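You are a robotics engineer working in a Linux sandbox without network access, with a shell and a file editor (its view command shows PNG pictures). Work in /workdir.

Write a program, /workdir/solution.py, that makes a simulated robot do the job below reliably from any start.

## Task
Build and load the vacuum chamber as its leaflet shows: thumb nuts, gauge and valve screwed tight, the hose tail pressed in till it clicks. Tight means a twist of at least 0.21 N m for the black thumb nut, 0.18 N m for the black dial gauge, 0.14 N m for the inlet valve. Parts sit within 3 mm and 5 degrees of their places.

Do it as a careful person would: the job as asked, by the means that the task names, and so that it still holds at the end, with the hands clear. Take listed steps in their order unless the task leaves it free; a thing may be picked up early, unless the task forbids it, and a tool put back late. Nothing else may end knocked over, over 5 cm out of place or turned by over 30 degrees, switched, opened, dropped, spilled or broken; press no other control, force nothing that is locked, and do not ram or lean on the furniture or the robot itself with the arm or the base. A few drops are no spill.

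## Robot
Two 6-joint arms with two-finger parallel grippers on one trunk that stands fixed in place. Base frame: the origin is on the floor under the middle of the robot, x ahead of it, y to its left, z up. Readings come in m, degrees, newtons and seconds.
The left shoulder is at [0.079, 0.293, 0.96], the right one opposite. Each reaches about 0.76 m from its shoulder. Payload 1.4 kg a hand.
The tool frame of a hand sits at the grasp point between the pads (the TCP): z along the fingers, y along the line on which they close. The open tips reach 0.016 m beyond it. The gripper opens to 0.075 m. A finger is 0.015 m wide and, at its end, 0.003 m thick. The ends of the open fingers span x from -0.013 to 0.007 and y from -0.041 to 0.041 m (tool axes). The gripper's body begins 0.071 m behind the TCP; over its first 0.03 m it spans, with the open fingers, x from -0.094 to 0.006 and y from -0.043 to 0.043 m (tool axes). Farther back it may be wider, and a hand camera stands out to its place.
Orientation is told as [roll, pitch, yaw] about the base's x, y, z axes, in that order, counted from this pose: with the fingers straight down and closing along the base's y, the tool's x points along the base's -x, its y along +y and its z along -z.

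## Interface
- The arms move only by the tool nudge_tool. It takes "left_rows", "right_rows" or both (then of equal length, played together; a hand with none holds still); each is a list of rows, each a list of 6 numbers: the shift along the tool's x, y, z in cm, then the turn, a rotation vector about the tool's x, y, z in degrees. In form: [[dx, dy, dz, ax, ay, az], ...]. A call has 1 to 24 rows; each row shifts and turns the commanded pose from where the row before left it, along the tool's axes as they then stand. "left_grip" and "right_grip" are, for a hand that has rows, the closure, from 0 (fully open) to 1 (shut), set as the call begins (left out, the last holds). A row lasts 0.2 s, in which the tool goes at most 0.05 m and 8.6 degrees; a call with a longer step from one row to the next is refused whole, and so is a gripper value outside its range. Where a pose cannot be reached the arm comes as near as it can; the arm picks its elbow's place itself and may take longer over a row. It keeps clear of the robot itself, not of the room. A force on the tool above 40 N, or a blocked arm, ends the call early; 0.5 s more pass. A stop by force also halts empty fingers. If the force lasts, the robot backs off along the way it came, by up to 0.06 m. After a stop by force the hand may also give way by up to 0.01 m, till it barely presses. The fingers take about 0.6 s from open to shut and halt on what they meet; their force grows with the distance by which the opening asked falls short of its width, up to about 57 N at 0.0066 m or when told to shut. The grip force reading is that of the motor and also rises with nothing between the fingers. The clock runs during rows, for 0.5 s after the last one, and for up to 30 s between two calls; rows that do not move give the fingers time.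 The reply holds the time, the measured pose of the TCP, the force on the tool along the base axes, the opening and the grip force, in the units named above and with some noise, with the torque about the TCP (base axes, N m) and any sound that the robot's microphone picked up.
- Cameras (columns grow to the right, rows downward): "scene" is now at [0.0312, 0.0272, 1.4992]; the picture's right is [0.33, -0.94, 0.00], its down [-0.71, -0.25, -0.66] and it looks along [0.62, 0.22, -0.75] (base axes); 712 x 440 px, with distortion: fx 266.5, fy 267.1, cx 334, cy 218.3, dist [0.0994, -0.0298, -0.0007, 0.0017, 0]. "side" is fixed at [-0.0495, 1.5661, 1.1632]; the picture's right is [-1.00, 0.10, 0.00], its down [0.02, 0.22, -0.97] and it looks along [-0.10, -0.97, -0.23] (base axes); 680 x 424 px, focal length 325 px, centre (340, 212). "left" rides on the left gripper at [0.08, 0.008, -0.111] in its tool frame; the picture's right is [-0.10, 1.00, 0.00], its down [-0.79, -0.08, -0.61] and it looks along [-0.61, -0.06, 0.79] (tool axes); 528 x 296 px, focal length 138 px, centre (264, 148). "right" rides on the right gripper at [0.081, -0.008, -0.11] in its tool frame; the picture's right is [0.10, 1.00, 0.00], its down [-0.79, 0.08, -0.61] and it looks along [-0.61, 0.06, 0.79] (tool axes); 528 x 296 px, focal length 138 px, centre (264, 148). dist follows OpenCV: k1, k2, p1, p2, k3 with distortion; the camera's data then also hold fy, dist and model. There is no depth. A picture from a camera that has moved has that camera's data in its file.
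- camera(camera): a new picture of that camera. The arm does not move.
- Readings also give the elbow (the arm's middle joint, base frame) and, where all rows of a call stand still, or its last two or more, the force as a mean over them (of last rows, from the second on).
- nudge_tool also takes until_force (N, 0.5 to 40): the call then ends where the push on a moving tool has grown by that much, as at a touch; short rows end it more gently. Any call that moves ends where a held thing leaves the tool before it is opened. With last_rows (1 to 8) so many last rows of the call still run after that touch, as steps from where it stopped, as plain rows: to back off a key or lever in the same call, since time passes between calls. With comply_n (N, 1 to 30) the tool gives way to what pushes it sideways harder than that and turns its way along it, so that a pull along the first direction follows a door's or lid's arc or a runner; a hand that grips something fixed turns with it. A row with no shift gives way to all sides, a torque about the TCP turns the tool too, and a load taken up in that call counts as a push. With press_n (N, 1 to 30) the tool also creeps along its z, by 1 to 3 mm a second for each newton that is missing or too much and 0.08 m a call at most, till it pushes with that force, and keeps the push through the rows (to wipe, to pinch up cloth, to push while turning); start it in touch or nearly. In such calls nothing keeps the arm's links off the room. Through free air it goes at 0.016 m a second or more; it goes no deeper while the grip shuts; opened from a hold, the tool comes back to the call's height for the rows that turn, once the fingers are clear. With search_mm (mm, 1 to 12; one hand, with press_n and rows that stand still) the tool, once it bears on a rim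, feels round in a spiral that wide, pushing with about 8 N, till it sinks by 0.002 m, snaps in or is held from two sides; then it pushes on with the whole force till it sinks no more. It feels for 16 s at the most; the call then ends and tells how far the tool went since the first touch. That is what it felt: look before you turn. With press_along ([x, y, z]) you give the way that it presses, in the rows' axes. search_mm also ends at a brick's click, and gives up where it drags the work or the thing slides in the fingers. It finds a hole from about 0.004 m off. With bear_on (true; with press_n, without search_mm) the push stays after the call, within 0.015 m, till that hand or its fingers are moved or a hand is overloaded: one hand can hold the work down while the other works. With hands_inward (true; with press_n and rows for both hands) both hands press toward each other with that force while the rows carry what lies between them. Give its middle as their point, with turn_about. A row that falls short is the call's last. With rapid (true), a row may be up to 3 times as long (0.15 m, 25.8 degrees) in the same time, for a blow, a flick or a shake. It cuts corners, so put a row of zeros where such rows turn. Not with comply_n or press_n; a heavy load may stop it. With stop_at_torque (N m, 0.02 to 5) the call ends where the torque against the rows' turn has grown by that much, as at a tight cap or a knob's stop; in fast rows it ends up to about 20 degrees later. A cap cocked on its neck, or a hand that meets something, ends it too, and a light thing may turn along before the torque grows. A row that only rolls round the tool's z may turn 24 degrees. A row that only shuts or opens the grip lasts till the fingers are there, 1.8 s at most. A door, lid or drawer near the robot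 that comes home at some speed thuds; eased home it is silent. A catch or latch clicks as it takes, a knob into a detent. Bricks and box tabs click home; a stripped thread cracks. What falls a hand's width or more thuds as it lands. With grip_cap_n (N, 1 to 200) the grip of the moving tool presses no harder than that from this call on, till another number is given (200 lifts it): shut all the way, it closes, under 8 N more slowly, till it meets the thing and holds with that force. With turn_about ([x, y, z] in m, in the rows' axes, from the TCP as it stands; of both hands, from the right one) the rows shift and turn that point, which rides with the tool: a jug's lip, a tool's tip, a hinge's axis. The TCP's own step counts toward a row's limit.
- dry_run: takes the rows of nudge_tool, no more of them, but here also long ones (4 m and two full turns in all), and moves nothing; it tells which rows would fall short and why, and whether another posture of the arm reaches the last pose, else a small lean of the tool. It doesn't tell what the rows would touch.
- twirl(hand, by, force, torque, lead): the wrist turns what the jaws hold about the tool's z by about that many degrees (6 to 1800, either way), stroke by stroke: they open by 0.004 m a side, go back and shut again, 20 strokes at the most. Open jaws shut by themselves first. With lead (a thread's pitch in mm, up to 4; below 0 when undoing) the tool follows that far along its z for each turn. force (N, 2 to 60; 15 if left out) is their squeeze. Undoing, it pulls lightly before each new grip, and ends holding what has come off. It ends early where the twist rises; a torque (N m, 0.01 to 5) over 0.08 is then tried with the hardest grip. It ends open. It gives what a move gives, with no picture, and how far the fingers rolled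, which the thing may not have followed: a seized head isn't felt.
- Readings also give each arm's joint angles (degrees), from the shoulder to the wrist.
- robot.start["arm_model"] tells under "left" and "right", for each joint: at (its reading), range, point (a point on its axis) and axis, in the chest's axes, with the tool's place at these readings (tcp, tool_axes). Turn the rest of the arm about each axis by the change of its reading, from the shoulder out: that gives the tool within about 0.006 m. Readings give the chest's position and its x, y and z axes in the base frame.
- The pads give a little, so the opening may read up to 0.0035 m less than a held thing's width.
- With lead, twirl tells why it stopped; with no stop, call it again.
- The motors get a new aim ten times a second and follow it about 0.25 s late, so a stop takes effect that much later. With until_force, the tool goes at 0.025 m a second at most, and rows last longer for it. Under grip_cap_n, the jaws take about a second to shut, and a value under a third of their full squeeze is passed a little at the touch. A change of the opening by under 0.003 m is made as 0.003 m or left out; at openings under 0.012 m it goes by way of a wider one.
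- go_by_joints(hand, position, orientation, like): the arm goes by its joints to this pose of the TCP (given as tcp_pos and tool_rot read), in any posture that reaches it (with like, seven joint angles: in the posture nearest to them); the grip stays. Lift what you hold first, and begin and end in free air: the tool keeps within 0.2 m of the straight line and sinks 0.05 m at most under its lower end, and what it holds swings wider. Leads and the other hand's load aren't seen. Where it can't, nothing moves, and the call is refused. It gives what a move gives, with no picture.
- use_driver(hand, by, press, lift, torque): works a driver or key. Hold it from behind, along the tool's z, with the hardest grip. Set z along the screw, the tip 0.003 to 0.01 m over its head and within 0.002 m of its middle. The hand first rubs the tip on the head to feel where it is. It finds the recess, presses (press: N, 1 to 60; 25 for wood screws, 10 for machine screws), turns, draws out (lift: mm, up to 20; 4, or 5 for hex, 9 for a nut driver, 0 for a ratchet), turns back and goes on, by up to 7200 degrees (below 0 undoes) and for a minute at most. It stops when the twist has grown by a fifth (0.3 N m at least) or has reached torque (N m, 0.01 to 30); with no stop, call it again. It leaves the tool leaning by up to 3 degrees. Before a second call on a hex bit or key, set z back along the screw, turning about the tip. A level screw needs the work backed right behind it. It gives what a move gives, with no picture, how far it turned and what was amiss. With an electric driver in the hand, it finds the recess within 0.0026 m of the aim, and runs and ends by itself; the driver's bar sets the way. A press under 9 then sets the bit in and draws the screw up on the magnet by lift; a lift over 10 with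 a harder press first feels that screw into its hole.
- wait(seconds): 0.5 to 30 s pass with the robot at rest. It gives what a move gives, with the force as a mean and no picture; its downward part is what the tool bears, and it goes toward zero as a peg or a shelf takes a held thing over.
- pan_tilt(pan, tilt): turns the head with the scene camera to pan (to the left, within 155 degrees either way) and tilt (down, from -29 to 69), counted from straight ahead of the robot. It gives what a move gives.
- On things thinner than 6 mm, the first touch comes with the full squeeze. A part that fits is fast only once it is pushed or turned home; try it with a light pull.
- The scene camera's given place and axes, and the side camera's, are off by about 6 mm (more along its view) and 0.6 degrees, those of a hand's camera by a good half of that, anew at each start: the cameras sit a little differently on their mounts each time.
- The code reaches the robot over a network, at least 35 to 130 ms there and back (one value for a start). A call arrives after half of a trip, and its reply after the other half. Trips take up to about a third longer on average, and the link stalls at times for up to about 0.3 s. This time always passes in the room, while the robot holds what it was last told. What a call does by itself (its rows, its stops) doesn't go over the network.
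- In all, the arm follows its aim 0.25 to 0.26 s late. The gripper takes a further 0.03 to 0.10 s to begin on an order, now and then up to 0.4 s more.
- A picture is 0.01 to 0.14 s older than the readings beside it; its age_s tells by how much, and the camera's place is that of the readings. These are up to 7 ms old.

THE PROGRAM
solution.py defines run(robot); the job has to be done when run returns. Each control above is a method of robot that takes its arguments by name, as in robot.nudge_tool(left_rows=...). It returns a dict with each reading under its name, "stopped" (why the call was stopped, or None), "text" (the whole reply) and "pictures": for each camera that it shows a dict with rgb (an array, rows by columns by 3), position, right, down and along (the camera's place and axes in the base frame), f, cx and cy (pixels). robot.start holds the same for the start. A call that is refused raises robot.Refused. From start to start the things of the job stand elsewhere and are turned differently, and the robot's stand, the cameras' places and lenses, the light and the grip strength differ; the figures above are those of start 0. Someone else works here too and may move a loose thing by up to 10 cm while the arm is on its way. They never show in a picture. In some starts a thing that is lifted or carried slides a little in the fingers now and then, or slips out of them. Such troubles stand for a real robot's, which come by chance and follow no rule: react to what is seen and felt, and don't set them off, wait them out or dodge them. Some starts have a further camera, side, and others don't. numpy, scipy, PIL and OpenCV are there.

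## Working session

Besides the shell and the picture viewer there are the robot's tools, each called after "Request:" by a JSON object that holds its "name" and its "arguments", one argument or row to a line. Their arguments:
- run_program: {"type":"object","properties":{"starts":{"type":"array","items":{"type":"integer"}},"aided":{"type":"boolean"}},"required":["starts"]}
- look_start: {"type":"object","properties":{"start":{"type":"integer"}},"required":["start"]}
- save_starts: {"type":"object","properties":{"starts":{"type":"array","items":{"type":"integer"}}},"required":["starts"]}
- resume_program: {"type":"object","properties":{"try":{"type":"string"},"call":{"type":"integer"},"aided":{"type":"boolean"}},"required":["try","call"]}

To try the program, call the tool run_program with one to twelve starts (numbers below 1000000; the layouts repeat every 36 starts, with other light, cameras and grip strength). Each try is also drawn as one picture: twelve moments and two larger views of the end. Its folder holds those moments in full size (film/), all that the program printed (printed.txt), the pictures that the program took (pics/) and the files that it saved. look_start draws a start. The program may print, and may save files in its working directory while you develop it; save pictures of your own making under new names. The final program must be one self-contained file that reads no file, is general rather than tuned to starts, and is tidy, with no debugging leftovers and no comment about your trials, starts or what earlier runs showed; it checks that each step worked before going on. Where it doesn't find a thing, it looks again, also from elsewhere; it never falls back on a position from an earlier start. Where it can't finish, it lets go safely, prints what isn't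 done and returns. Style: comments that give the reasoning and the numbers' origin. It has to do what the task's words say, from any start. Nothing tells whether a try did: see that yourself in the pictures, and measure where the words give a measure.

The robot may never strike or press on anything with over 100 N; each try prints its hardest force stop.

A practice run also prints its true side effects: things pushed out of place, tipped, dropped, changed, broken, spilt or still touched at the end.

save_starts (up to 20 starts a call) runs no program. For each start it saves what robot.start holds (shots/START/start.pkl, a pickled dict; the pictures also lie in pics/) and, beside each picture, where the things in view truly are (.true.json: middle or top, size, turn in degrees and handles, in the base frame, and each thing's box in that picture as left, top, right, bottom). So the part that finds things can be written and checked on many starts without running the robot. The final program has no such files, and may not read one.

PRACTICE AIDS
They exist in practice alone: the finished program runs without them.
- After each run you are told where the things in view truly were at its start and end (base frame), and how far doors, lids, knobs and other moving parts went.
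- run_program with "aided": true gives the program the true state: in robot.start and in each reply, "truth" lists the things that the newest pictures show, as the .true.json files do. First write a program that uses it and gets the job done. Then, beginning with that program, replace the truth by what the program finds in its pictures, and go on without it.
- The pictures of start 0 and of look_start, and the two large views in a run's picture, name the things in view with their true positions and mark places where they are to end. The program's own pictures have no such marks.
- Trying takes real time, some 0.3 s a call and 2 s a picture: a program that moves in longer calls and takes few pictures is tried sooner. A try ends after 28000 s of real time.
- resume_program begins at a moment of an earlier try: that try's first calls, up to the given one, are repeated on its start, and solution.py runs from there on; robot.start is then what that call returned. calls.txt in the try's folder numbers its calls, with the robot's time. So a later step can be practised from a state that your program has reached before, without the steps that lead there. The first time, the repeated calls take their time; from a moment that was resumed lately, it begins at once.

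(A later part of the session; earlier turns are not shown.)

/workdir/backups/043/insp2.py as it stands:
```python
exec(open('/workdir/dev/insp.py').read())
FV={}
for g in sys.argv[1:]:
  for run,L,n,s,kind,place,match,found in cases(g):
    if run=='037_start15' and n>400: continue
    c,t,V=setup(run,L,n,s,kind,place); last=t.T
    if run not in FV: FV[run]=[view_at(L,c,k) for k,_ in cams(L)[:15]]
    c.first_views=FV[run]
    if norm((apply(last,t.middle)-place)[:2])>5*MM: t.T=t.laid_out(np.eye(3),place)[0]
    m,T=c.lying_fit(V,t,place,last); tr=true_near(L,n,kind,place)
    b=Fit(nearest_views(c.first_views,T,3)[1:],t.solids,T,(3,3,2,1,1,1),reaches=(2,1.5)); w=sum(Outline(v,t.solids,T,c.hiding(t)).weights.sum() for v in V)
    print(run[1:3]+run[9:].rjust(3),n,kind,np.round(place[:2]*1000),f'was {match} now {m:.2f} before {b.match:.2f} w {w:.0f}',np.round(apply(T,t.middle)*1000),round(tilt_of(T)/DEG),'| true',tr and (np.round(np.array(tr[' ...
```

```bash
cd /workdir && cat src/i_cell.py src/f_parts.py
```

```text
# ---------------------------------------------------------------------------
# The robot at its table: looking, getting about, and keeping track of the things.
# ---------------------------------------------------------------------------

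# Places for the left hand's camera, mirrored for the right: TCP, then heading, lean and roll in degrees.
# They differ in every joint, so that each joint's offset shows, and stay 7 cm over the rods.
SURVEY = [((0.30, 0.42, 0.99), 5, 10, 0), ((0.47, 0.44, 0.98), -20, 30, 15), ((0.50, 0.22, 0.98), -25, 28, -20),
          ((0.36, 0.22, 0.98), -55, 20, -35), ((0.33, 0.13, 0.99), 10, 20, 25), ((0.45, 0.05, 0.99), -35, 42, 0),
          ((0.27, 0.26, 0.97), -30, 5, 10)]
PARKED = ((0.24, 0.56, 1.06), 55, 25, 0)  # out of the head camera's way
WORKSPACE = (0.15, -0.45), (0.92, 0.72)
HEAD_TURNS = [(4, 55), (22, 50), (-16, 50)]  # pan and tilt; the first shows the whole workspace
COUNTS = {"nut": 3}


class Missing(Failed):
    def __init__(self, thing):
        super().__init__(f"the {thing.kind} is not where it was")
        self.thing = thing


class Cell:
    def __init__(self, robot):
        self.link = Link(robot)
        self.arms = [Arm(self.link, side) for side in ("left", "right")]
        self.things, self.gains, self.head_error, self.random = [], {}, np.eye(4), np.random.default_rng(0)
        self.front = self.left_end = None  # the table's edges
        self.first_views = []

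    def all(self, kind):
        return [thing for thing in self.things if thing.kind == kind]

    def one(self, kind):
        return self.all(kind)[0]

    def other(self, arm):
        return self.arms[arm is self.arms[0]]

    def standing(self, but=()):
        return [t for t in self.things if t not in but and all(t is not arm.held for arm in self.arms)]

    # ----- getting about

    def posture(self, arm, place):
        at, *angles = place
        heading, lean, roll = np.array(angles) * DEG * [arm.chain.sign, 1, arm.chain.sign]
        return arm.chain.solve(pose(hand_axes(heading, lean, roll), np.array(at) * [1, arm.chain.sign, 1]))

    def go(self, arm, q, pace=0.03, may_park=True):
        """Go round the things with a wide margin; failing that, with the other arm parked, or with a narrow one.

        A load is kept well over the table, where it can be taken up again if it slips.
        """
        arm.realign()
        for margin in (0.018, 0.018, 0.008) if may_park else (0.018, 0.008):
            least_x = self.front + 0.08 if arm.held and margin > 0.01 else -np.inf
            path = Space(arm, self.standing(), self.other(arm)).route(arm.q, q, arm.opening, margin, least_x)
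            if path is not None:
                return arm.follow(arm.timed(path, pace))
            note("  no way", arm.side, margin)  #dev
            if may_park:
                self.park(self.other(arm))
        raise Failed(f"no clear way for the {arm.side} arm")

    def park(self, arm):
        q = self.posture(arm, PARKED)
        if norm(q - arm.q) > 10 * DEG:
            self.go(arm, q, 0.035, False)

    def make_room(self, arm, postures):
        """Park the other arm if it stands near these postures."""
        other = self.other(arm)
        if Space(other, [], arm, postures).clearance(other.q, other.opening) < 0.012:
            self.park(other)

    # ----- looking

    def look(self, arm=None):
        """A picture from a hand's camera, or else from the head's."""
        if arm:
            view = arm.look()
        else:
            view = View(self.link.call("camera", camera="scene")["pictures"]["scene"])
            view.T = view.T @ self.head_error
        view.balance(self.gains.get(arm.side if arm else "scene", np.ones(3)))
        view.hands = [(hand_solids(a.opening, a.chain.sign), a.tool) for a in self.arms if a is not arm]
        return view

    def look_over(self, turn_number=0):
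        for arm in self.arms:
            if not arm.held:
                self.park(arm)
        pan, tilt = HEAD_TURNS[turn_number]
        self.link.call("pan_tilt", pan=pan, tilt=tilt)
        return self.look()

    def hiding(self, *but):
        """The things that may stand between a camera and a part."""
        for arm in self.arms:
            if arm.held:
                arm.held.T = arm.part
        return [(t.solids, t.T) for t in self.things if t not in but and t.solids
                and any(norm(t.T[:2, 3] - b.T[:2, 3]) < 0.2 for b in but)]

    def fit(self, views, thing, spread, T=None, reaches=(4, 3, 2, 1.5, 1.5), start=None):
        return Fit(views, thing.solids, thing.T if T is None else T, spread, self.hiding(thing), reaches, start)

    def sight(self, view, thing, T, doubt, rise, yaw):
        """The best fit of a resting part that may lie up to `doubt` beside T, `rise` mm higher and `yaw` degrees round."""
        spread, fits = level_spread(T, (5, 5, rise, 0.4, 0.4, yaw)), []
        for start in (turned(T, way * yaw * DEG * EZ) for way in (0, 1, -1)):
            if all(fit.match < 0.6 * thing.plainness for fit in fits):
                outline = Outline(view, thing.solids, start, self.hiding(thing))
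                slides = [outline.best_slide(start, doubt)[0], 0 * EX] if len(outline.at) > 5 else [0 * EX]
                fits += [self.fit([view], thing, spread, shifted(start, by), (3, 3, 2, 1.5, 1.5)) for by in slides]
        return max(fits, key=lambda fit: fit.match)

    def set_pose(self, thing, T):
        """Take over a part's place and yaw, for it and all that is built on it or lies on it."""
        change = flat(*T[:2, 3], 0, yaw_of(T @ inverse(thing.T))) @ inverse(flat(*thing.T[:2, 3]))
        for other in self.things:
            if other is thing or {"base": other.fitted, "tray": other.on_tray}.get(thing.kind):
                other.T = change @ other.T

    def anchored(self, view, main):
        """Correct a view's pose so that it shows the base or the tray as known; returns the correction.

        In their places they match by 0.5 to 0.95.
        """
        parts = [t for t in self.things if (t.on_tray if main.kind == "tray" else t.fitted and t.kind == "lid")]
        solids, others, fits = joined(main, parts), self.hiding(main, *parts), []
        start = inverse(view.arm.corrections.get(main.kind, np.eye(4))) @ main.T
        spread = (3, 3, 3, 0.5, 0.5, 0.5) if main.kind == "base" else (5, 5, 2, 0.4, 0.4, 1.5)
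        for reaches in ((5, 4, 3, 2, 1.5, 1.5), (3, 2, 1.5, 1.5)):
            fits.append(Fit([view], solids, main.T, spread, others, reaches, start))
            start = pose(main.T[:3, :3], fits[0].T[:3, 3])  # the shiny rods can hold a fit at a wrong turn
        outline = Outline(view, solids, main.T, others)
        if max(fit.match for fit in fits) < 0.5 and len(outline.at) > 5:  # far out, an arm may be a centimetre off
            right, down = outline.best_shift(12)[0] / view.f
            start = view.T @ pose(turn((-down, right, 0))) @ inverse(view.T) @ main.T
            far = Fit([view], solids, main.T, spread, others, (3, 2, 1.5, 1.5), start)
            fits += [far] * all(far.match > fit.match + 0.15 for fit in fits)
        fit = max(fits, key=lambda fit: fit.match)
        correction = view.arm.corrections[main.kind] = main.T @ inverse(fit.T) if fit.match > 0.4 else np.eye(4)
        note("    anchor", view.arm.side, (fit.T[:3, 3] - main.T[:3, 3]) * 1000, turn_vector(fit.T @ inverse(main.T)) / DEG, fit.match, fit.seen)  #dev
        if fit.match < (0.3 if main.kind == "base" else 0.43) - 0.1 * main.sought and fit.seen > 0.3:
            raise Missing(main)
        view.T = correction @ view.T
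        return correction

    def watch(self, arm, points, camera, postures=None, steep=False, sought=None):
        """Put a hand's camera where it sees these points well, across the line of sight of another camera,
        and clear of the other arm in its postures. Tells whether it got there."""
        worker, middle, count = self.other(arm), points.mean(0), 6000
        around_z, up, far, aside, lean, roll = self.random.uniform(
            [-180 * DEG, 10 * DEG, 0.10, -60 * DEG, 20 * DEG, -25 * DEG],
            [180 * DEG, 50 * DEG, 0.32, 60 * DEG, 85 * DEG, 25 * DEG], (count, 6)).T
        up, lean = up + steep * 30 * DEG, lean - steep * 20 * DEG
        poses = np.tile(np.eye(4), (count, 1, 1))
        poses[:, :3, :3] = about(2, around_z + np.pi + aside) @ about(1, -lean) @ about(2, roll) @ FINGERS_DOWN
        poses[:, :3, 3] = (middle + far[:, None] * (about(2, around_z) @ about(1, -up))[..., 0]
                           - poses[:, :3, :3] @ arm.mount[:3, 3])
        q = np.vstack([arm.q, arm.chain.solve(poses)])
        stay = np.arange(len(q)) == 0
        able = arm.room(q) > 3 * DEG
        q, stay = q[able], stay[able]
        cameras = arm.chain.tool(q) @ arm.mount
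        seen = (points - cameras[:, None, :3, 3]) @ cameras[:, :3, :3]
        slopes = seen[..., :2] / np.maximum(seen[..., 2:], 0.01)
        # The picture spans slopes of 1.9 by 1.07; its own fingers fill the half with y over 0.
        inside = (np.abs(slopes[..., 0]) < 1.7) & (slopes[..., 1] > -0.98) & (slopes[..., 1] < -0.08)
        sight, other_sight = (unit(middle - T[..., :3, 3]) for T in (cameras, camera))
        merit = inside.mean(1) ** 2 * norm(np.cross(sight, other_sight)) / (norm(seen.mean(1)) + 0.05) * (1 + 0.3 * stay)
        some = np.argsort(-merit)[:500]
        clearance = Space(arm, self.standing(), worker, postures).clearance(q[some], arm.opening)
        some = some[clearance > 0.015][:80]
        tool = worker.tool if postures is None else worker.chain.tool(postures[0])
        hiding = [(hand_solids(worker.opening, worker.chain.sign), tool)] + [
            (t.solids, t.T) for t in self.standing([sought])
            if t.kind in ("base", "tray", "lid", "gauge", "valve", "blank", "sinker") and norm(t.T[:2, 3] - middle[:2]) < 0.25]
        for k in some:
            merit[k] *= unhidden(points, cameras[k, :3, 3], hiding).mean()
        for k in sorted(some, key=lambda k: -merit[k])[:5]:
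            try:
                note("  watch", merit[k], stay[k], (cameras[k, :3, 3] - middle) * 1000)  #dev
                if not stay[k]:
                    self.go(arm, q[k], may_park=False)
                return bool(merit[k] > 0.3)
            except Failed:
                continue
        return False

    # ----- the first look round

    def survey(self):
        # Until the things are found, all up to the rods' height counts as taken.
        self.things = [Thing("unknown", np.eye(4), [box((170, 900), (-900, 900), (700, 915))])]
        views = [self.look_over()]
        for arm in self.arms:
            for place in SURVEY:
                self.go(arm, self.posture(arm, place), 0.035)
                views.append(self.look(arm))
            self.park(arm)
        self.take_stock(views)

    def take_stock(self, views):
        for arm in (None, *self.arms):
            own = [view for view in views if view.arm is arm]
            gains = wood_gains(own, grid(np.arange(0.36, 0.66, 0.01), np.arange(-0.1, 0.5, 0.01), TABLE))
            self.gains[arm.side if arm else "scene"] = gains
            for view in own:
                view.balance(gains)
        calibration = Calibration(self.arms, views)
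        self.head_error = calibration.head_error
        self.find_parts(views)
        level = [thing for thing in self.things if thing.kind not in ("tube", "tray")]
        calibration.level(level, [TABLE + PAINT[thing.kind][0] * MM for thing in level])
        self.head_error = calibration.head_error
        for thing in self.things:
            T = flat(*thing.T[:2, 3], TABLE + PAINT[thing.kind][0] * MM, yaw_of(thing.T))
            thing.T = Fit(nearest_views(views, T), thing.solids, T, (6, 6, 0.3, 0.05, 0.05, 3), self.hiding(thing),
                          reaches=(5, 4, 3, 2, 1.5, 1.5)).T
        tray, gasket, lid = self.one("tray"), self.one("black gasket"), self.one("lid")
        self.things += [*tray_parts(tray), Thing("clutter", tray.T), Thing("battens", flat(*gasket.T[:2, 3], TABLE)),
                        Thing("stand", flat(*lid.T[:2, 3], TABLE, yaw_of(lid.T)))]
        self.first_views, (self.front, self.left_end) = views, table_edges(views[0])

    def find_parts(self, views):
        front, left_end = table_edges(views[0])
        found, table = [], ((front, WORKSPACE[0][1]), (WORKSPACE[1][0], left_end))
        for kind in PAINT:
            count = COUNTS.get(kind, 1)
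            known = found + [part for tray in found if tray.kind == "tray" for part in tray_parts(tray)]
            fits = search(views, kind, *table, known, count)
            for turn_number in range(1, len(HEAD_TURNS)):
                if len(fits) < count:
                    fits = search([self.look_over(turn_number)] + views[1:], kind, *table, known, count)
            for view in views[1:]:
                if len(fits) < count:
                    fits += search([view] + [v for v in views if v is not view], kind, *table,
                                   known + [Thing(kind, fit.T) for fit in fits], count - len(fits))
            if len(fits) < count:
                raise Failed(f"the {kind} was not found")
            found += [Thing(kind, fit.T) for fit in fits]
        self.things = found


# ---------------------------------------------------------------------------
# The parts. Sizes (mm) were measured from close-up pictures. A part's origin is the
# middle of the face it stands on; the base's label and the gauge's dial face its -y.
# ---------------------------------------------------------------------------

TABLE = 0.74
LIGHT, BLUE, RED = (0.87, -0.35, 0.35), (-0.4, -0.5, 0.8), (-0.3, 0.95, 0)
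STEEL_ON_BLUE, STEEL_ON_WOOD, BRASS = (0.94, 0.2, -0.3), (0, -0.7, 0.7), (0, 0.5, -0.85)
HAZE = (-0.3, -3, 1.5)  # the tube's tint is faint, so it counts threefold
FLOOR, ROD_TOP, VALVE_TOP, RECESS = 12.8, 160, 43.7, 1.3
RODS = [(0, 74), (-56.7, -47.6), (56.7, -47.6)]
POCKETS = (-24, 0, 24)
PORTS = {"gauge": (-32, 0), "valve": (32, 0)}


def mark(radius, z, **more):
    """A circle drawn on a face: the mouth of a hole."""
    return Round(radius, (z - 0.1, z), edges="t", clear=True, **more)


def base_solids():
    solids = [Round(88, (0, FLOOR), tone=BLUE),
              Round(46.25, (FLOOR, 26.3), hole=43.65, edges="tT", tone=STEEL_ON_BLUE),
              box((-30.2, 30.2), (-76, -70.1), (FLOOR, 12.9), edges="t", tone=STEEL_ON_BLUE)]
    for side in (1, -1):
        solids.append(box((-30, 30), (-1.6, 1.6), (FLOOR, 20.7), at=(0, 17.75 * side), edges="t", tone=STEEL_ON_BLUE))
        solids.append(box((-1.7, 1.7), (-8, 8), (FLOOR, 20.7), at=(40.3 * side, 0), edges="t", tone=STEEL_ON_BLUE))
    for at in RODS:
        solids += [hexagon(7.6, (FLOOR, 18.4), at=at, edges="t", tone=STEEL_ON_BLUE),
                   Round(3.9, (18.4, 132), at=at, edges="s"), Round(3.9, (132, ROD_TOP), at=at, edges="ts")]
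    return solids


def lid_solids():
    a = np.arange(72) * 5 * DEG
    circle = np.column_stack([np.cos(a), np.sin(a)])
    rim = np.vstack([63 * circle] + [14.1 * circle[::3] + at for at in RODS])
    solids = [Prism(rim[ConvexHull(rim).vertices], (0, 6), edges="t", tone=STEEL_ON_WOOD)]
    solids += [mark(4.6, 6, at=at, tone=DARK) for at in RODS]
    for at in PORTS.values():
        solids += [Round(18.3, (6, 6.5), at=at, edges="t", tone=BRASS), hexagon(15, (6.5, 16), at=at, edges=""),
                   mark(7, 14.7, at=at, tone=DARK)]
    return solids


def cradle_walls():
    return ([box((-37.5, 37.5), (-2, 2), (0, 20), at=(0, 13 * side)) for side in (1, -1)]
            + [box((-1.2, 1.2), (-15, 15), (0, 20), at=(x, 0)) for x in (-36.3, -12, 12, 36.3)]
            + [box((-37.5, 37.5), (-15, 15), (0, 4))])


def stem(radius):
    """Its end is left out: over a hole, that is easily taken for the hole's rim."""
    return Round(radius, (-11, 0), edges="s")


def gauge_solids():
    dial = pose(turn(90 * DEG * EX), (0, 0, 41.8 * MM))
    return [Round(26.2, (-11.4, 11.2), frame=dial), box((-6.7, 6.7), (-6.7, 6.7), (3, 17), edges="s"),
            Round(9.5, (0, 3), edges="bs"), stem(5.9)]


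def valve_solids():
    return [hexagon(11.4, (0, 8), edges="bs"), Round(10.9, (8, 30), edges="s"), Round(9.5, (30, VALVE_TOP), edges="ts"),
            mark(5, VALVE_TOP, tone=DARK), box((-16.5, 16.5), (-19, -14.7), (15.3, 24), tone=RED), stem(5.9)]


TRAY_TOP = 18
PEGS = [(56 * k, 0) for k in range(-2, 3)]
TRAY_PLACES = [("washer", (*at, 26.4)) for at in PEGS[:3]] + [("ring", (*at, 26.4)) for at in PEGS[3:]] + [
    ("gauge", (-106, 66, TRAY_TOP)), ("valve", (-48, 66, TRAY_TOP)), ("tail", (-3.7, 66, TRAY_TOP))] + [
    ("blank", (38 + 45 * k, 66, 4.4)) for k in range(3)]

# kind: (solids as the cameras see them, how many times it repeats in a full turn; 0 for round)
SHAPES = {
    "base": (base_solids(), 1),
    "black gasket": ([Round(59.8, (0, 4), hole=48.5, edges="tbTB", tone=DARK)], 0),
    "cradle": ([box((-37.5, 37.5), (-15, 15), (0, 20), tone=LIGHT)] + [
        box((-10.2, 10.2), (-10.5, 10.5), (19.9, 20), at=(x, 0), edges="t", tone=DARK, clear=True) for x in POCKETS], 2),
    "blank": ([box((-10, 10), (-10, 10), (0, 79.5))], 4),
    "sinker": ([box((-38.8, 38.8), (-14.8, 14.8), (0, 12), edges="ts"), Round(6.5, (12, 24), edges="ts"),
                box((-38.4, 38.4), (-14.4, 14.4), (-0.05, 0), edges="b", clear=True)], 2),
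    "tube": ([Glass(54, (0, 110), hole=48.8, edges="s", tone=HAZE, clear=True)], 0),
    "red gasket": ([Round(59.8, (0, 10), hole=46.8, edges="tbT", tone=RED)], 0),
    "lid": (lid_solids(), 1),
    "washer": ([Round(11, (0, 2), edges=""), mark(11, 2.1), mark(4.45, 2.1)], 0),
    "nut": ([Round(14.8, (5.9, 15.4), tone=DARK), Round(9, (0, 5.9), edges=""), mark(4, 15.4, tone=DARK),
             mark(8.6, -0.05, tone=BRASS), mark(4, -0.05, tone=DARK)], 0),
    "ring": ([Round(10, (0, 3), hole=6.8, edges="tbT", tone=BLUE)], 0),
    "gauge": (gauge_solids(), 1),
    "valve": (valve_solids(), 1),
    "tail": ([Round(7.4, (0, 9.6)), Round(4.2, (9.6, 33), edges="ts"), stem(4.2)], 0),
    "rod": ([Round(3.9, (-12, 0), edges="s"), mark(3.9, 0.05)], 0),  # its free end
    "port": ([Round(13, (-9.5, -RECESS), edges=""), mark(7, 0.05 - RECESS, tone=DARK)], 0),  # its top
    "collar": ([Round(13, (-9.5, 0), edges=""), Round(18.3, (-10, -9.5), edges="t", tone=BRASS)], 0),  # of a port
    "tray": ([box((-141.6, 147.8), (-26, 94), (0, TRAY_TOP), edges="tb")], 1),
}
BODIES = {  # where what a finger meets differs from what a camera sees
    "cradle": cradle_walls(),
    "tube": SHAPES["tube"][0],
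    "lid": [solid for solid in SHAPES["lid"][0] if not solid.clear] + [Round(20, (-12, 0))],
    "battens": [Round(70, (0, 8))],  # under the black gasket; a fingertip may rest on them
    "stand": [box((-45, 45), (-34, 34), (0, 11.5))],  # under the lid
    "clutter": [box((190, 600), (-60, 130), (0, 45)), box((170, 600), (130, 400), (0, 100))],  # right of the tray
    "tray": SHAPES["tray"][0] + [Round(5.5, (TRAY_TOP, 26), at=at) for at in PEGS],
}
PLAINNESS = {"tube": 0.5, "base": 0.65, "lid": 0.65, "valve": 0.65, "gauge": 0.65}  # how well its edges show
# Other ways to lie after a fall, the easiest to right first: (tilt about y, turn about its own axis), in degrees.
# At 28, 105 and 150 degrees it stays only if propped; let go so, it drops into the rest listed before.
RESTS = {"blank": [(90, 0)], "tube": [(90, 0)], "nut": [(28, 0), (90, 0), (105, 0), (180, 0)],
         "cradle": [(28, 0), (28, 90), (90, 0), (105, 0), (90, 90), (180, 0)],
         "sinker": [(28, 0), (28, 90), (90, 0), (90, 90), (124, 90), (150, 90), (180, 0)],
         "valve": [(60, 90), (90, -15), (90, -90), (90, -165), (116, 90), (180, 0)],
         "gauge": [(68, 0), (68, 180), (90, 90), (90, -90)], "tail": [(90, 0), (97, 0)]}
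REVERSIBLE = ("blank", "washer", "ring", "black gasket", "tube")
STEMMED = ("valve", "gauge", "tail")  # these hardly stand on the table


class Thing:
    """A part or an obstacle, at the pose T."""

    def __init__(self, kind, T, body=None):
        self.kind, self.T, self.first_T = kind, T, T
        self.solids, self.symmetry = SHAPES.get(kind, ([], 1))
        self.body = body or BODIES.get(kind) or [s for s in self.solids if not s.clear]
        self.corners = np.vstack([apply(s.frame, np.column_stack([ring, np.full(len(ring), z)]))
                                  for s in self.body for ring in [s.footprint()]
                                  for z in np.linspace(s.low, s.high, int((s.high - s.low) / 0.03) + 2)])
        self.bounds, self.plainness = (self.corners.min(0), self.corners.max(0)), PLAINNESS.get(kind, 1)
        self.middle, self.size = np.mean(self.bounds, 0) * (EZ if kind == "lid" else 1), np.ptp(self.bounds, axis=0)
        self.fitted = self.on_tray = False  # built into the chamber; still in its place on the tray
        self.sought = False  # searched for since it was last handled: a fainter match will then do
        self.taken_from = T, False  # its pose, and whether on the tray, when it was last taken
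        self.missed = []  # the grips that have failed on it since, as (the arm's side, the tool's axes)
        self.slack = self.twist = 0.0  # of a screw: its way down to its seat; the last twist read on it

    def distance(self, points, far):
        """Distance of points from the thing; any over `far` may be given as too small, but not under it."""
        p = apply(inverse(self.T), points)
        distance = norm(np.maximum(np.maximum(self.bounds[0] - p, p - self.bounds[1]), 0))
        near = distance < far
        if near.any():
            distance[near] = np.min([s.distance(p[near]) for s in self.body], 0)
        return distance

    def shadow_distance(self, points):
        """Distance of points from the thing as seen from above; negative inside its outline."""
        hull = ConvexHull(apply(self.T, self.corners)[:, :2]).equations
        return (points[..., :2] @ hull[:, :2].T + hull[:, 2]).max(-1)

    def alike(self, T, any_turn=False):
        """The poses that look the same as T, or all its turns about its own axis."""
        step = 2 * np.pi / self.symmetry if self.symmetry and not any_turn else 10 * DEG
        return [T @ flat(yaw=yaw) for yaw in np.arange(0, 2 * np.pi - 1e-6, step)]

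    def rests(self):
        """The rotations in which it can lie, upright first."""
        return [turn(tilt * DEG * EY) @ turn(spin * DEG * EZ) for tilt, spin in [(0, 0)] + RESTS.get(self.kind, [])]

    def laid_out(self, rest, place, step=30 * DEG, every=False):
        """Its poses on a level place, in a rest turned `every` way, or each way that looks different."""
        repeats = 1 if every or abs(rest[2, 2]) < 0.99 else self.symmetry or 360
        T = pose(rest, -np.r_[(rest @ self.middle)[:2], (self.corners @ rest[2]).min()])
        return [flat(*place, yaw) @ T for yaw in np.arange(0, 2 * np.pi / repeats - 1e-6, step)]

    def right_way_up(self, T):
        flip = pose(turn(np.pi * EX), 2 * self.middle[2] * EZ)
        return T @ flip if self.kind in REVERSIBLE and T[2, 2] < -0.1 else T


def tray_parts(tray):
    parts = [Thing(kind, tray.T @ pose(at=np.array(at) * MM)) for kind, at in TRAY_PLACES]
    for part in parts:
        part.on_tray = True
    return parts


def joined(main, parts):
    """The solids of a thing and of the parts on it, in its own axes."""
    return [solid.moved(inverse(main.T) @ thing.T) for thing in (main, *parts) for solid in thing.solids]
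```

```bash
cd /workdir && cat dev/sv.py; cat dev/lib.py; cat dev/insp2.py; ls runs | tail -15; ls runs/045_start75 | head -30
```

```text
"""survey views of the 037 runs, calibrated, with the truth"""
exec(open('/workdir/dev/lib.py').read())
def survey_of(run):
    L=load_log(run); n=min(int(f.split('_')[-1][:-4]) for f in glob.glob(f'/workdir/runs/{run}/state_*.pkl')); c=load_state(run,n)
    for a in c.arms: a.held=None
    V=[view_at(L,c,k) for k,_ in cams(L)[:15]]; tr={}
    for v in V:
        for k,ts in true_at(L,v.n).items():
            if len(ts)>len(tr.get(k,[])): tr[k]=[flat(*t['centre'][:2],t['foot_top_z'][0],t['yaw']*DEG)@flat(0,-.0125*(k=='lid'),0) for t in ts]
    return L,c,V,tr
def stock(run):
    L,c0,V0,tr=survey_of(run); c=Job.__new__(Job); n=cams(L)[14][0]
    arms,V=log_views([l for l in L if l['n']<=n]); c.arms=list(arms.values()); c.gains={}; c.things=[]; c.link=c.arms[0].link; c.random=np.random.default_rng(0)
    for v,w in zip(V,V0): v.hands=w.hands
    c.look_over=lambda k=0:V[0]
    c.take_stock(V); return L,c,V,tr
"""dev: loads src/*.py into one namespace and adds offline helpers"""
import glob, pickle, sys, os, json
sys.path.insert(0,'/workdir/dev')
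for _f in sorted(glob.glob('/workdir/src/*.py')): exec(compile(open(_f).read(),_f,'exec'))
from mont import mont
np.set_printoptions(precision=3,suppress=True,linewidth=170)
def read_tool(s,h): return pose(Rotation.from_euler('xyz',s[h+'_tool_rot'],degrees=True).as_matrix()@FINGERS_DOWN,s[h+'_tcp_pos'])
def draw(v,items,scale=3,boxsize=None,centre=None,masked=True,rot=False,col=(255,0,255)):
    im=cv2.resize(v.rgb,None,fx=scale,fy=scale,interpolation=cv2.INTER_CUBIC); U=[np.zeros((0,2))]
    for m,T in items:
        o=Outline(v,m,T,[i for i in items if i[0] is not m and not isinstance(i[0][0],Wire)],masked); U.append(o.at)
        for u in (o.at+.5)*scale-.5: cv2.circle(im,(int(round(u[0])),int(round(u[1]))),0 if scale<4 else 1,col,-1)
    if boxsize is not None:
        U=np.vstack(U); c=v.project(np.array(centre)) if centre is not None else (U.min(0)+U.max(0))/2 if len(U) else v.middle
        bw,bh=(boxsize,boxsize) if np.isscalar(boxsize) else boxsize
        x0=int(np.clip(c[0]*scale-bw/2,0,im.shape[1]-bw)); y0=int(np.clip(c[1]*scale-bh/2,0,im.shape[0]-bh)); im=im[y0:y0+bh,x0:x0+bw]
    return np.ascontiguousarray(im[::-1,::-1] if rot else im)
def shape_fit(views,poses,make,P,free,reach=1.5,iters=4,spread=(1,1,1,.2,.2,.2),masked=True,others=(),quiet=False):
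    """shape parameters (mm) and one pose per view, each held toward its start"""
    P0=list(poses); W=np.diag(1/(np.array(spread)*np.repeat([MM,DEG],3))**2)
    for it in range(iters):
        nf=len(free); H=np.zeros((nf,nf)); bb=np.zeros(nf); st=[]; ss=0;sw=0
        for v,To,Tp in zip(views,poses,P0):
            mk=(lambda P: make(P,v)) if make.__code__.co_argcount==2 else make
            o=Outline(v,mk(P),To,others,masked); eye=inverse(o.to_camera)[:3,3]; Js=[]
            if len(o.at)<6: st.append((np.zeros((6,6)),np.zeros((6,nf)),np.zeros(6))); continue
            for k in free:
                X2=np.vstack([c for s in mk({**P,k:P[k]+1e-4}) for c in s.curves(eye)])[:,:3]
                Js.append(((o.pixels(X2[o.shown])-o.at)*o.normals).sum(1)/1e-4 if len(X2)==len(o.shown) else np.zeros(len(o.at)))
            Js=np.stack(Js,1); d,w=o.measure(reach); w=o.weights*w/(1+(d/(reach*.5))**2)**2/.25; J=o.jacobian(); back=inverse(To)@Tp
            A=np.linalg.inv(J.T@(J*w[:,None])+W); B=J.T@(Js*w[:,None]); c=J.T@(w*d)+W@np.r_[back[:3,3],turn_vector(back)]
            H+=Js.T@(Js*w[:,None])-B.T@A@B; bb+=Js.T@(w*d)-B.T@A@c; st.append((A,B,c)); ss+=(w*d*d).sum(); sw+=w.sum()
        x=np.linalg.solve(H+np.eye(nf)*.3,bb)
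        P={**P,**{k:P[k]+dx for k,dx in zip(free,x)}}; poses=[To@nudged(A@(c-B@x)) for To,(A,B,c) in zip(poses,st)]
    if not quiet: print({k:round(float(P[k]),2) for k in free},'rms',round(np.sqrt(ss/sw),3))
    return P,poses
def ortho(V,To,z,ext,res=.25,centre=(0,0),mode='median',hide=None):
    xs=np.arange(-ext,ext,res)+res/2; X=np.stack(np.meshgrid(xs+centre[0],-xs+centre[1]),-1); X=np.dstack([X,np.full(X.shape[:2],z)])*MM; out=[]
    for k,v in enumerate(V):
        T=To[k] if isinstance(To,list) else To
        uv=v.project(apply(T,X)); im=sample(v.rgb,uv).astype(np.float32); im[~v.usable(uv)]=np.nan; out.append(im)
    import warnings; warnings.simplefilter('ignore')
    return np.nan_to_num((np.nanmedian if mode=='median' else np.nanmean)(out,0)).clip(0,255).astype(np.uint8)
def ticks(im,x0,y1,res,step=10):
    h,w=im.shape[:2]; im=np.ascontiguousarray(im)
    for x in np.arange(np.ceil(x0/step)*step,x0+w*res,step): u=int((x-x0)/res); cv2.line(im,(u,0),(u,8),(255,0,255)); cv2.putText(im,f'{x:.0f}',(u-8,20),0,.35,(255,0,255))
    for y in np.arange(np.floor(y1/step)*step,y1-h*res,-step): u=int((y1-y)/res); cv2.line(im,(0,u),(8,u),(255,0,255)); cv2.putText(im,f'{y:.0f}',(10,u+4),0,.35,(255,0,255))
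    return im
class FakeLink:
    def __init__(s,start): s.readings=dict(start); s.pic=None
    def call(s,name,**k): return {'pictures':s.pic}
def replay(run,start=None):
    """arms and views of a logged run"""
    L=pickle.load(open(f'/workdir/runs/{run}/log.pkl','rb'))
    st=L[0]['start'] if 'start' in L[0] else pickle.load(open(f'/workdir/shots/{start}/start.pkl','rb'))
    link=FakeLink(st); arms={h:Arm(link,h) for h in ('left','right')}; V=[]
    for i,l in enumerate(L):
        if l['name']=='camera':
            c=l['args']['camera']; link.readings.update(l['state']); link.pic=l['pics']
            V.append(arms[c].look() if c in arms else View(l['pics'][c])); V[-1].index=i; V[-1].state=l['state']
    return L,arms,V
def load1():
    """start 1 close-ups (009) and base views (006), bundle adjusted"""
    L,arms,V=replay('009_start1',1); L6,_,V6=replay('006_start1',1)
    cal,P,P6=pickle.load(open('/workdir/runs/009_start1/cal.pkl','rb'))
    for h in arms: arms[h].offsets,arms[h].mount=cal[h]
    for v,T in zip(V+V6,P+P6): v.T=T
    return arms,V,V6
def sideview(v,T,xr,zr,res=.25,y=0,step=None):
    """picture resampled on the plane y=const of frame T (mm)"""
    xs=np.arange(xr[0],xr[1],res)+res/2; zs=np.arange(zr[1],zr[0],-res)-res/2
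    X,Z=np.meshgrid(xs,zs); P=np.dstack([X,0*X+y,Z])*MM
    uv=v.project(apply(T,P)); im=sample(v.rgb,uv); im[~v.usable(uv)]=0
    return ticks(im,xr[0],zr[1],res,step or (10 if res<.6 else 50))
def facing(v,x,y,z=.74):
    """frame at (x,y,z) whose -y points to the camera"""
    d=np.array([x,y])-v.T[:2,3]; return flat(x,y,z,np.arctan2(d[1],d[0])-np.pi/2)
def top(V,T,z,ext,res=.25,centre=(0,0),mode='median'): return ticks(ortho(V,T,z,ext,res,centre,mode),centre[0]-ext,centre[1]+ext,res)
def show(ims,cols,scale=1,out='/tmp/m.png'): mont([np.ascontiguousarray(i) for i in ims],cols,scale,rot=False,out=out)
def nearest(V,p,n,margin=12):
    vs=[v for v in V if v.arm and v.usable(v.project(np.array(p))+np.array([[0,0],[margin,0],[-margin,0],[0,margin],[0,-margin]])).all()]
    return sorted(vs,key=lambda v:apply(inverse(v.T),p)[2])[:n]
def measure_part(V,make,P,T,free,n=12,others=(),h=.01,spread=(4,4,3,.5,.5,3),reaches=(4,3,2,1.5,1.5),masked=True):
    vs=nearest(V,T[:3,3]+h*EZ,n)
    for i in range(2):
        f=Fit(vs,make(P),T,spread,others,reaches=reaches if i==0 else (2,1.5),start=None if i==0 else f.T)
        P,poses=shape_fit(vs,[f.T]*len(vs),make,P,free,reach=2 if i==0 else 1.5,iters=4,spread=(1,1,1,.2,.2,.2),others=others,quiet=i==0)
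    print('  at',f.T[:3,3]*1000,'yaw',yaw_of(f.T)/DEG,'tilt',tilt_of(f.T)/DEG,'match',round(f.match,2),len(vs))
    return P,vs,poses
from PIL import Image
def load_log(run):
    d=glob.glob(f'/workdir/runs/{int(run):03d}_*')[0] if str(run).isdigit() else f'/workdir/runs/{run}'
    L=pickle.load(open(d+'/log.pkl','rb')); state={}
    fs={c:sorted(glob.glob(d+f'/pics/*_{c}.png'),key=lambda f:int(os.path.basename(f).split('_')[0])) for c in ('left','right','scene','side')}
    for l in L:
        state={**state,**l['reply']}; l['state']=state
        for c,p in (l['reply'].get('pictures') or {}).items():
            if fs[c]: p['file']=fs[c].pop(0)
    return L
def with_rgb(pics): return {c:{**p,'rgb':np.array(Image.open(p['file']).convert('RGB'))} for c,p in pics.items() if 'file' in p}
def log_views(L,cal=None):
    link=FakeLink({**L[0]['reply'],'pictures':with_rgb(L[0]['reply']['pictures'])}); arms={h:Arm(link,h) for h in ('left','right')}; V=[]
    if cal:
        for h in arms: arms[h].offsets,arms[h].mount,arms[h].chain.root=cal[h]
    for l in L:
        if l['name']=='camera':
            c=l['args']['camera']; link.readings.update(l['state']); link.pic=with_rgb(l['reply']['pictures'])
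            V.append(arms[c].look() if c in arms else View(link.pic[c])); V[-1].n=l['n']; V[-1].state=l['state']
    return arms,V
KIND={'chamber base':'base','flat black gasket':'black gasket','red rim gasket':'red gasket','clear chamber tube':'tube','white blank cradle':'cradle','steel sinker weight':'sinker','chamber lid':'lid','maple pen blank':'blank','wide steel washer':'washer','blue sealing ring':'ring','black thumb nut':'nut'}
def truth(s):
    out={}
    for f in glob.glob(f'/workdir/shots/{s}/pics/*.true.json'):
        for t in json.load(open(f))['things']:
            k=KIND.get(t['name'],t['name']); T=flat(*t['centre'][:2],t['foot_top_z'][0],t['yaw']*DEG)
            if k=='lid': T=T@flat(0,-.0125,0)
            if not any(norm(T[:3,3]-U[:3,3])<.005 for U in out.get(k,[])): out.setdefault(k,[]).append(T)
    return out
exec(open('/workdir/dev/tail.py').read().replace('Link.call=_call',''))
def note(*a): print(*[f'{x:.2f}' if isinstance(x,float) else x for x in a])
def checkpoint(*a): pass
def snapshot(*a): pass
class NoRobot: start={}
def load_state(run,n,cls=None):
    d=glob.glob(f'/workdir/runs/{int(run):03d}_*')[0] if str(run).isdigit() else f'/workdir/runs/{run}'
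    return undump(cls or globals().get('Job',Cell),NoRobot(),pickle.load(open(f'{d}/state_{n}.pkl','rb')))
def view_at(L,c,n):
    l=[l for l in L if l['n']==n and l['name']=='camera'][0]; side=l['args']['camera']
    c.link.readings.update(l['state']); pics=with_rgb(l['reply']['pictures']); c.link.call=lambda *a,**k:{'pictures':pics}
    v=c.look({a.side:a for a in c.arms}.get(side)); v.n=n; return v
def cams(L): return [(l['n'],l['args']['camera'][0]) for l in L if l['name']=='camera']
def crop(v,p,scale=8,size=(640,480),items=(),rot=True):
    return draw(v,list(items),scale,size,np.array(p),rot=rot)
def load_snaps(run): return {d['n']:d for d in pickle.load(open(f'/workdir/runs/{run}/snaps.pkl','rb'))}
def from_snap(L,d):
    """cell, worker, seat and the views of one sight_seat"""
    d=copy.deepcopy(d); c=undump(Job,NoRobot(),d); s=dict(d['seat']); kind,T,eyes=s.pop('kind'),s.pop('T'),s.pop('eyes')
    seat=Seat.__new__(Seat); seat.__dict__.update(s); seat.target=Thing(kind,T) if kind in('rod','port') else c.one(kind)
    V=[view_at(L,c,d['n']+1+k) for k in range(len(eyes))]; seat.eyes=[v.arm for v in V]
    return c,V[0].arm,seat,V
def true_at(L,n):
    out={}
    for t in [l for l in L if l['n']==n][0]['reply'].get('truth') or []: out.setdefault(KIND.get(t['name'],t['name']),[]).append(t)
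    return out
def scatter(x,y,c=None,ylim=None,size=(500,400),title=''):
    x,y=np.array(x,float),np.array(y,float); w,h=size; im=np.full((h,w,3),255,np.uint8); x0,x1=np.percentile(x,[0,100]); y0,y1=ylim or (y.min(),y.max())
    U=lambda a:int(30+(a-x0)/(x1-x0)*(w-40)); V=lambda b:int(h-20-(b-y0)/(y1-y0)*(h-30))
    for a in np.linspace(x0,x1,7): cv2.line(im,(U(a),0),(U(a),h-20),(220,)*3); cv2.putText(im,f'{a:.1f}',(U(a)-12,h-6),0,.35,(0,0,0))
    for b in np.linspace(y0,y1,7): cv2.line(im,(30,V(b)),(w,V(b)),(220,)*3); cv2.putText(im,f'{b:.1f}',(0,V(b)+4),0,.35,(0,0,0))
    for k,(a,b) in enumerate(zip(x,y)): t=0 if c is None else float(np.clip(c[k],0,1)); cv2.circle(im,(U(a),V(b)),1,(int(255*t),0,int(255*(1-t))),-1)
    cv2.putText(im,title,(40,20),0,.5,(0,0,0)); return im
import sys
src=sys.argv[1]
exec(open('/workdir/dev/insp.py').read().replace("exec(open('/workdir/dev/lib.py').read())","exec(open('/workdir/dev/lib.py').read().replace('/workdir/src/',src+'/'))"))
out={}; k=0
for g in ('03[789]*','04[0-3]*'):
  for run,L,n,s,kind,place,match,found in cases(g):
    tr=true_near(L,n,kind,place)
    if kind=='tail': tr=dict(centre=[.539,-.09,.765],tilt=110) if n<1140 else None
    if not tr or norm(np.array(tr['centre'][:2])-place[:2])>.045: continue
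    k+=1
    if k%2!=int(sys.argv[3]) or run=='038_start16': continue
    try: c,t,V=setup(run,L,n,s,kind,place)
    except Exception as e: continue
    c.first_views=[]; t0=time.time(); m,T=c.lying_fit(V,t,place,t.T)
    out[run,n]=(kind,m,norm(apply(T,t.middle)-tr['centre'])*1000,tilt_of(T)/DEG,tr['tilt'],time.time()-t0)
    pickle.dump(out,open(sys.argv[2],'wb'))
043_start87
043_start92
044_start84
045_start75
045_start76
045_start78
045_start79
045_start85
045_start86
045_start88
045_start89
045_start90
045_start94
045_start95
fake
calls.txt
film
film.png
log.pkl
notes.txt
pics
printed.txt
snaps.pkl
solution.py
state_1020.pkl
state_1054.pkl
state_114.pkl
state_122.pkl
state_136.pkl
state_146.pkl
state_152.pkl
state_172.pkl
state_183.pkl
state_191.pkl
state_205.pkl
state_215.pkl
state_220.pkl
state_241.pkl
state_252.pkl
state_257.pkl
state_279.pkl
state_288.pkl
state_295.pkl
state_315.pkl
state_323.pkl
```

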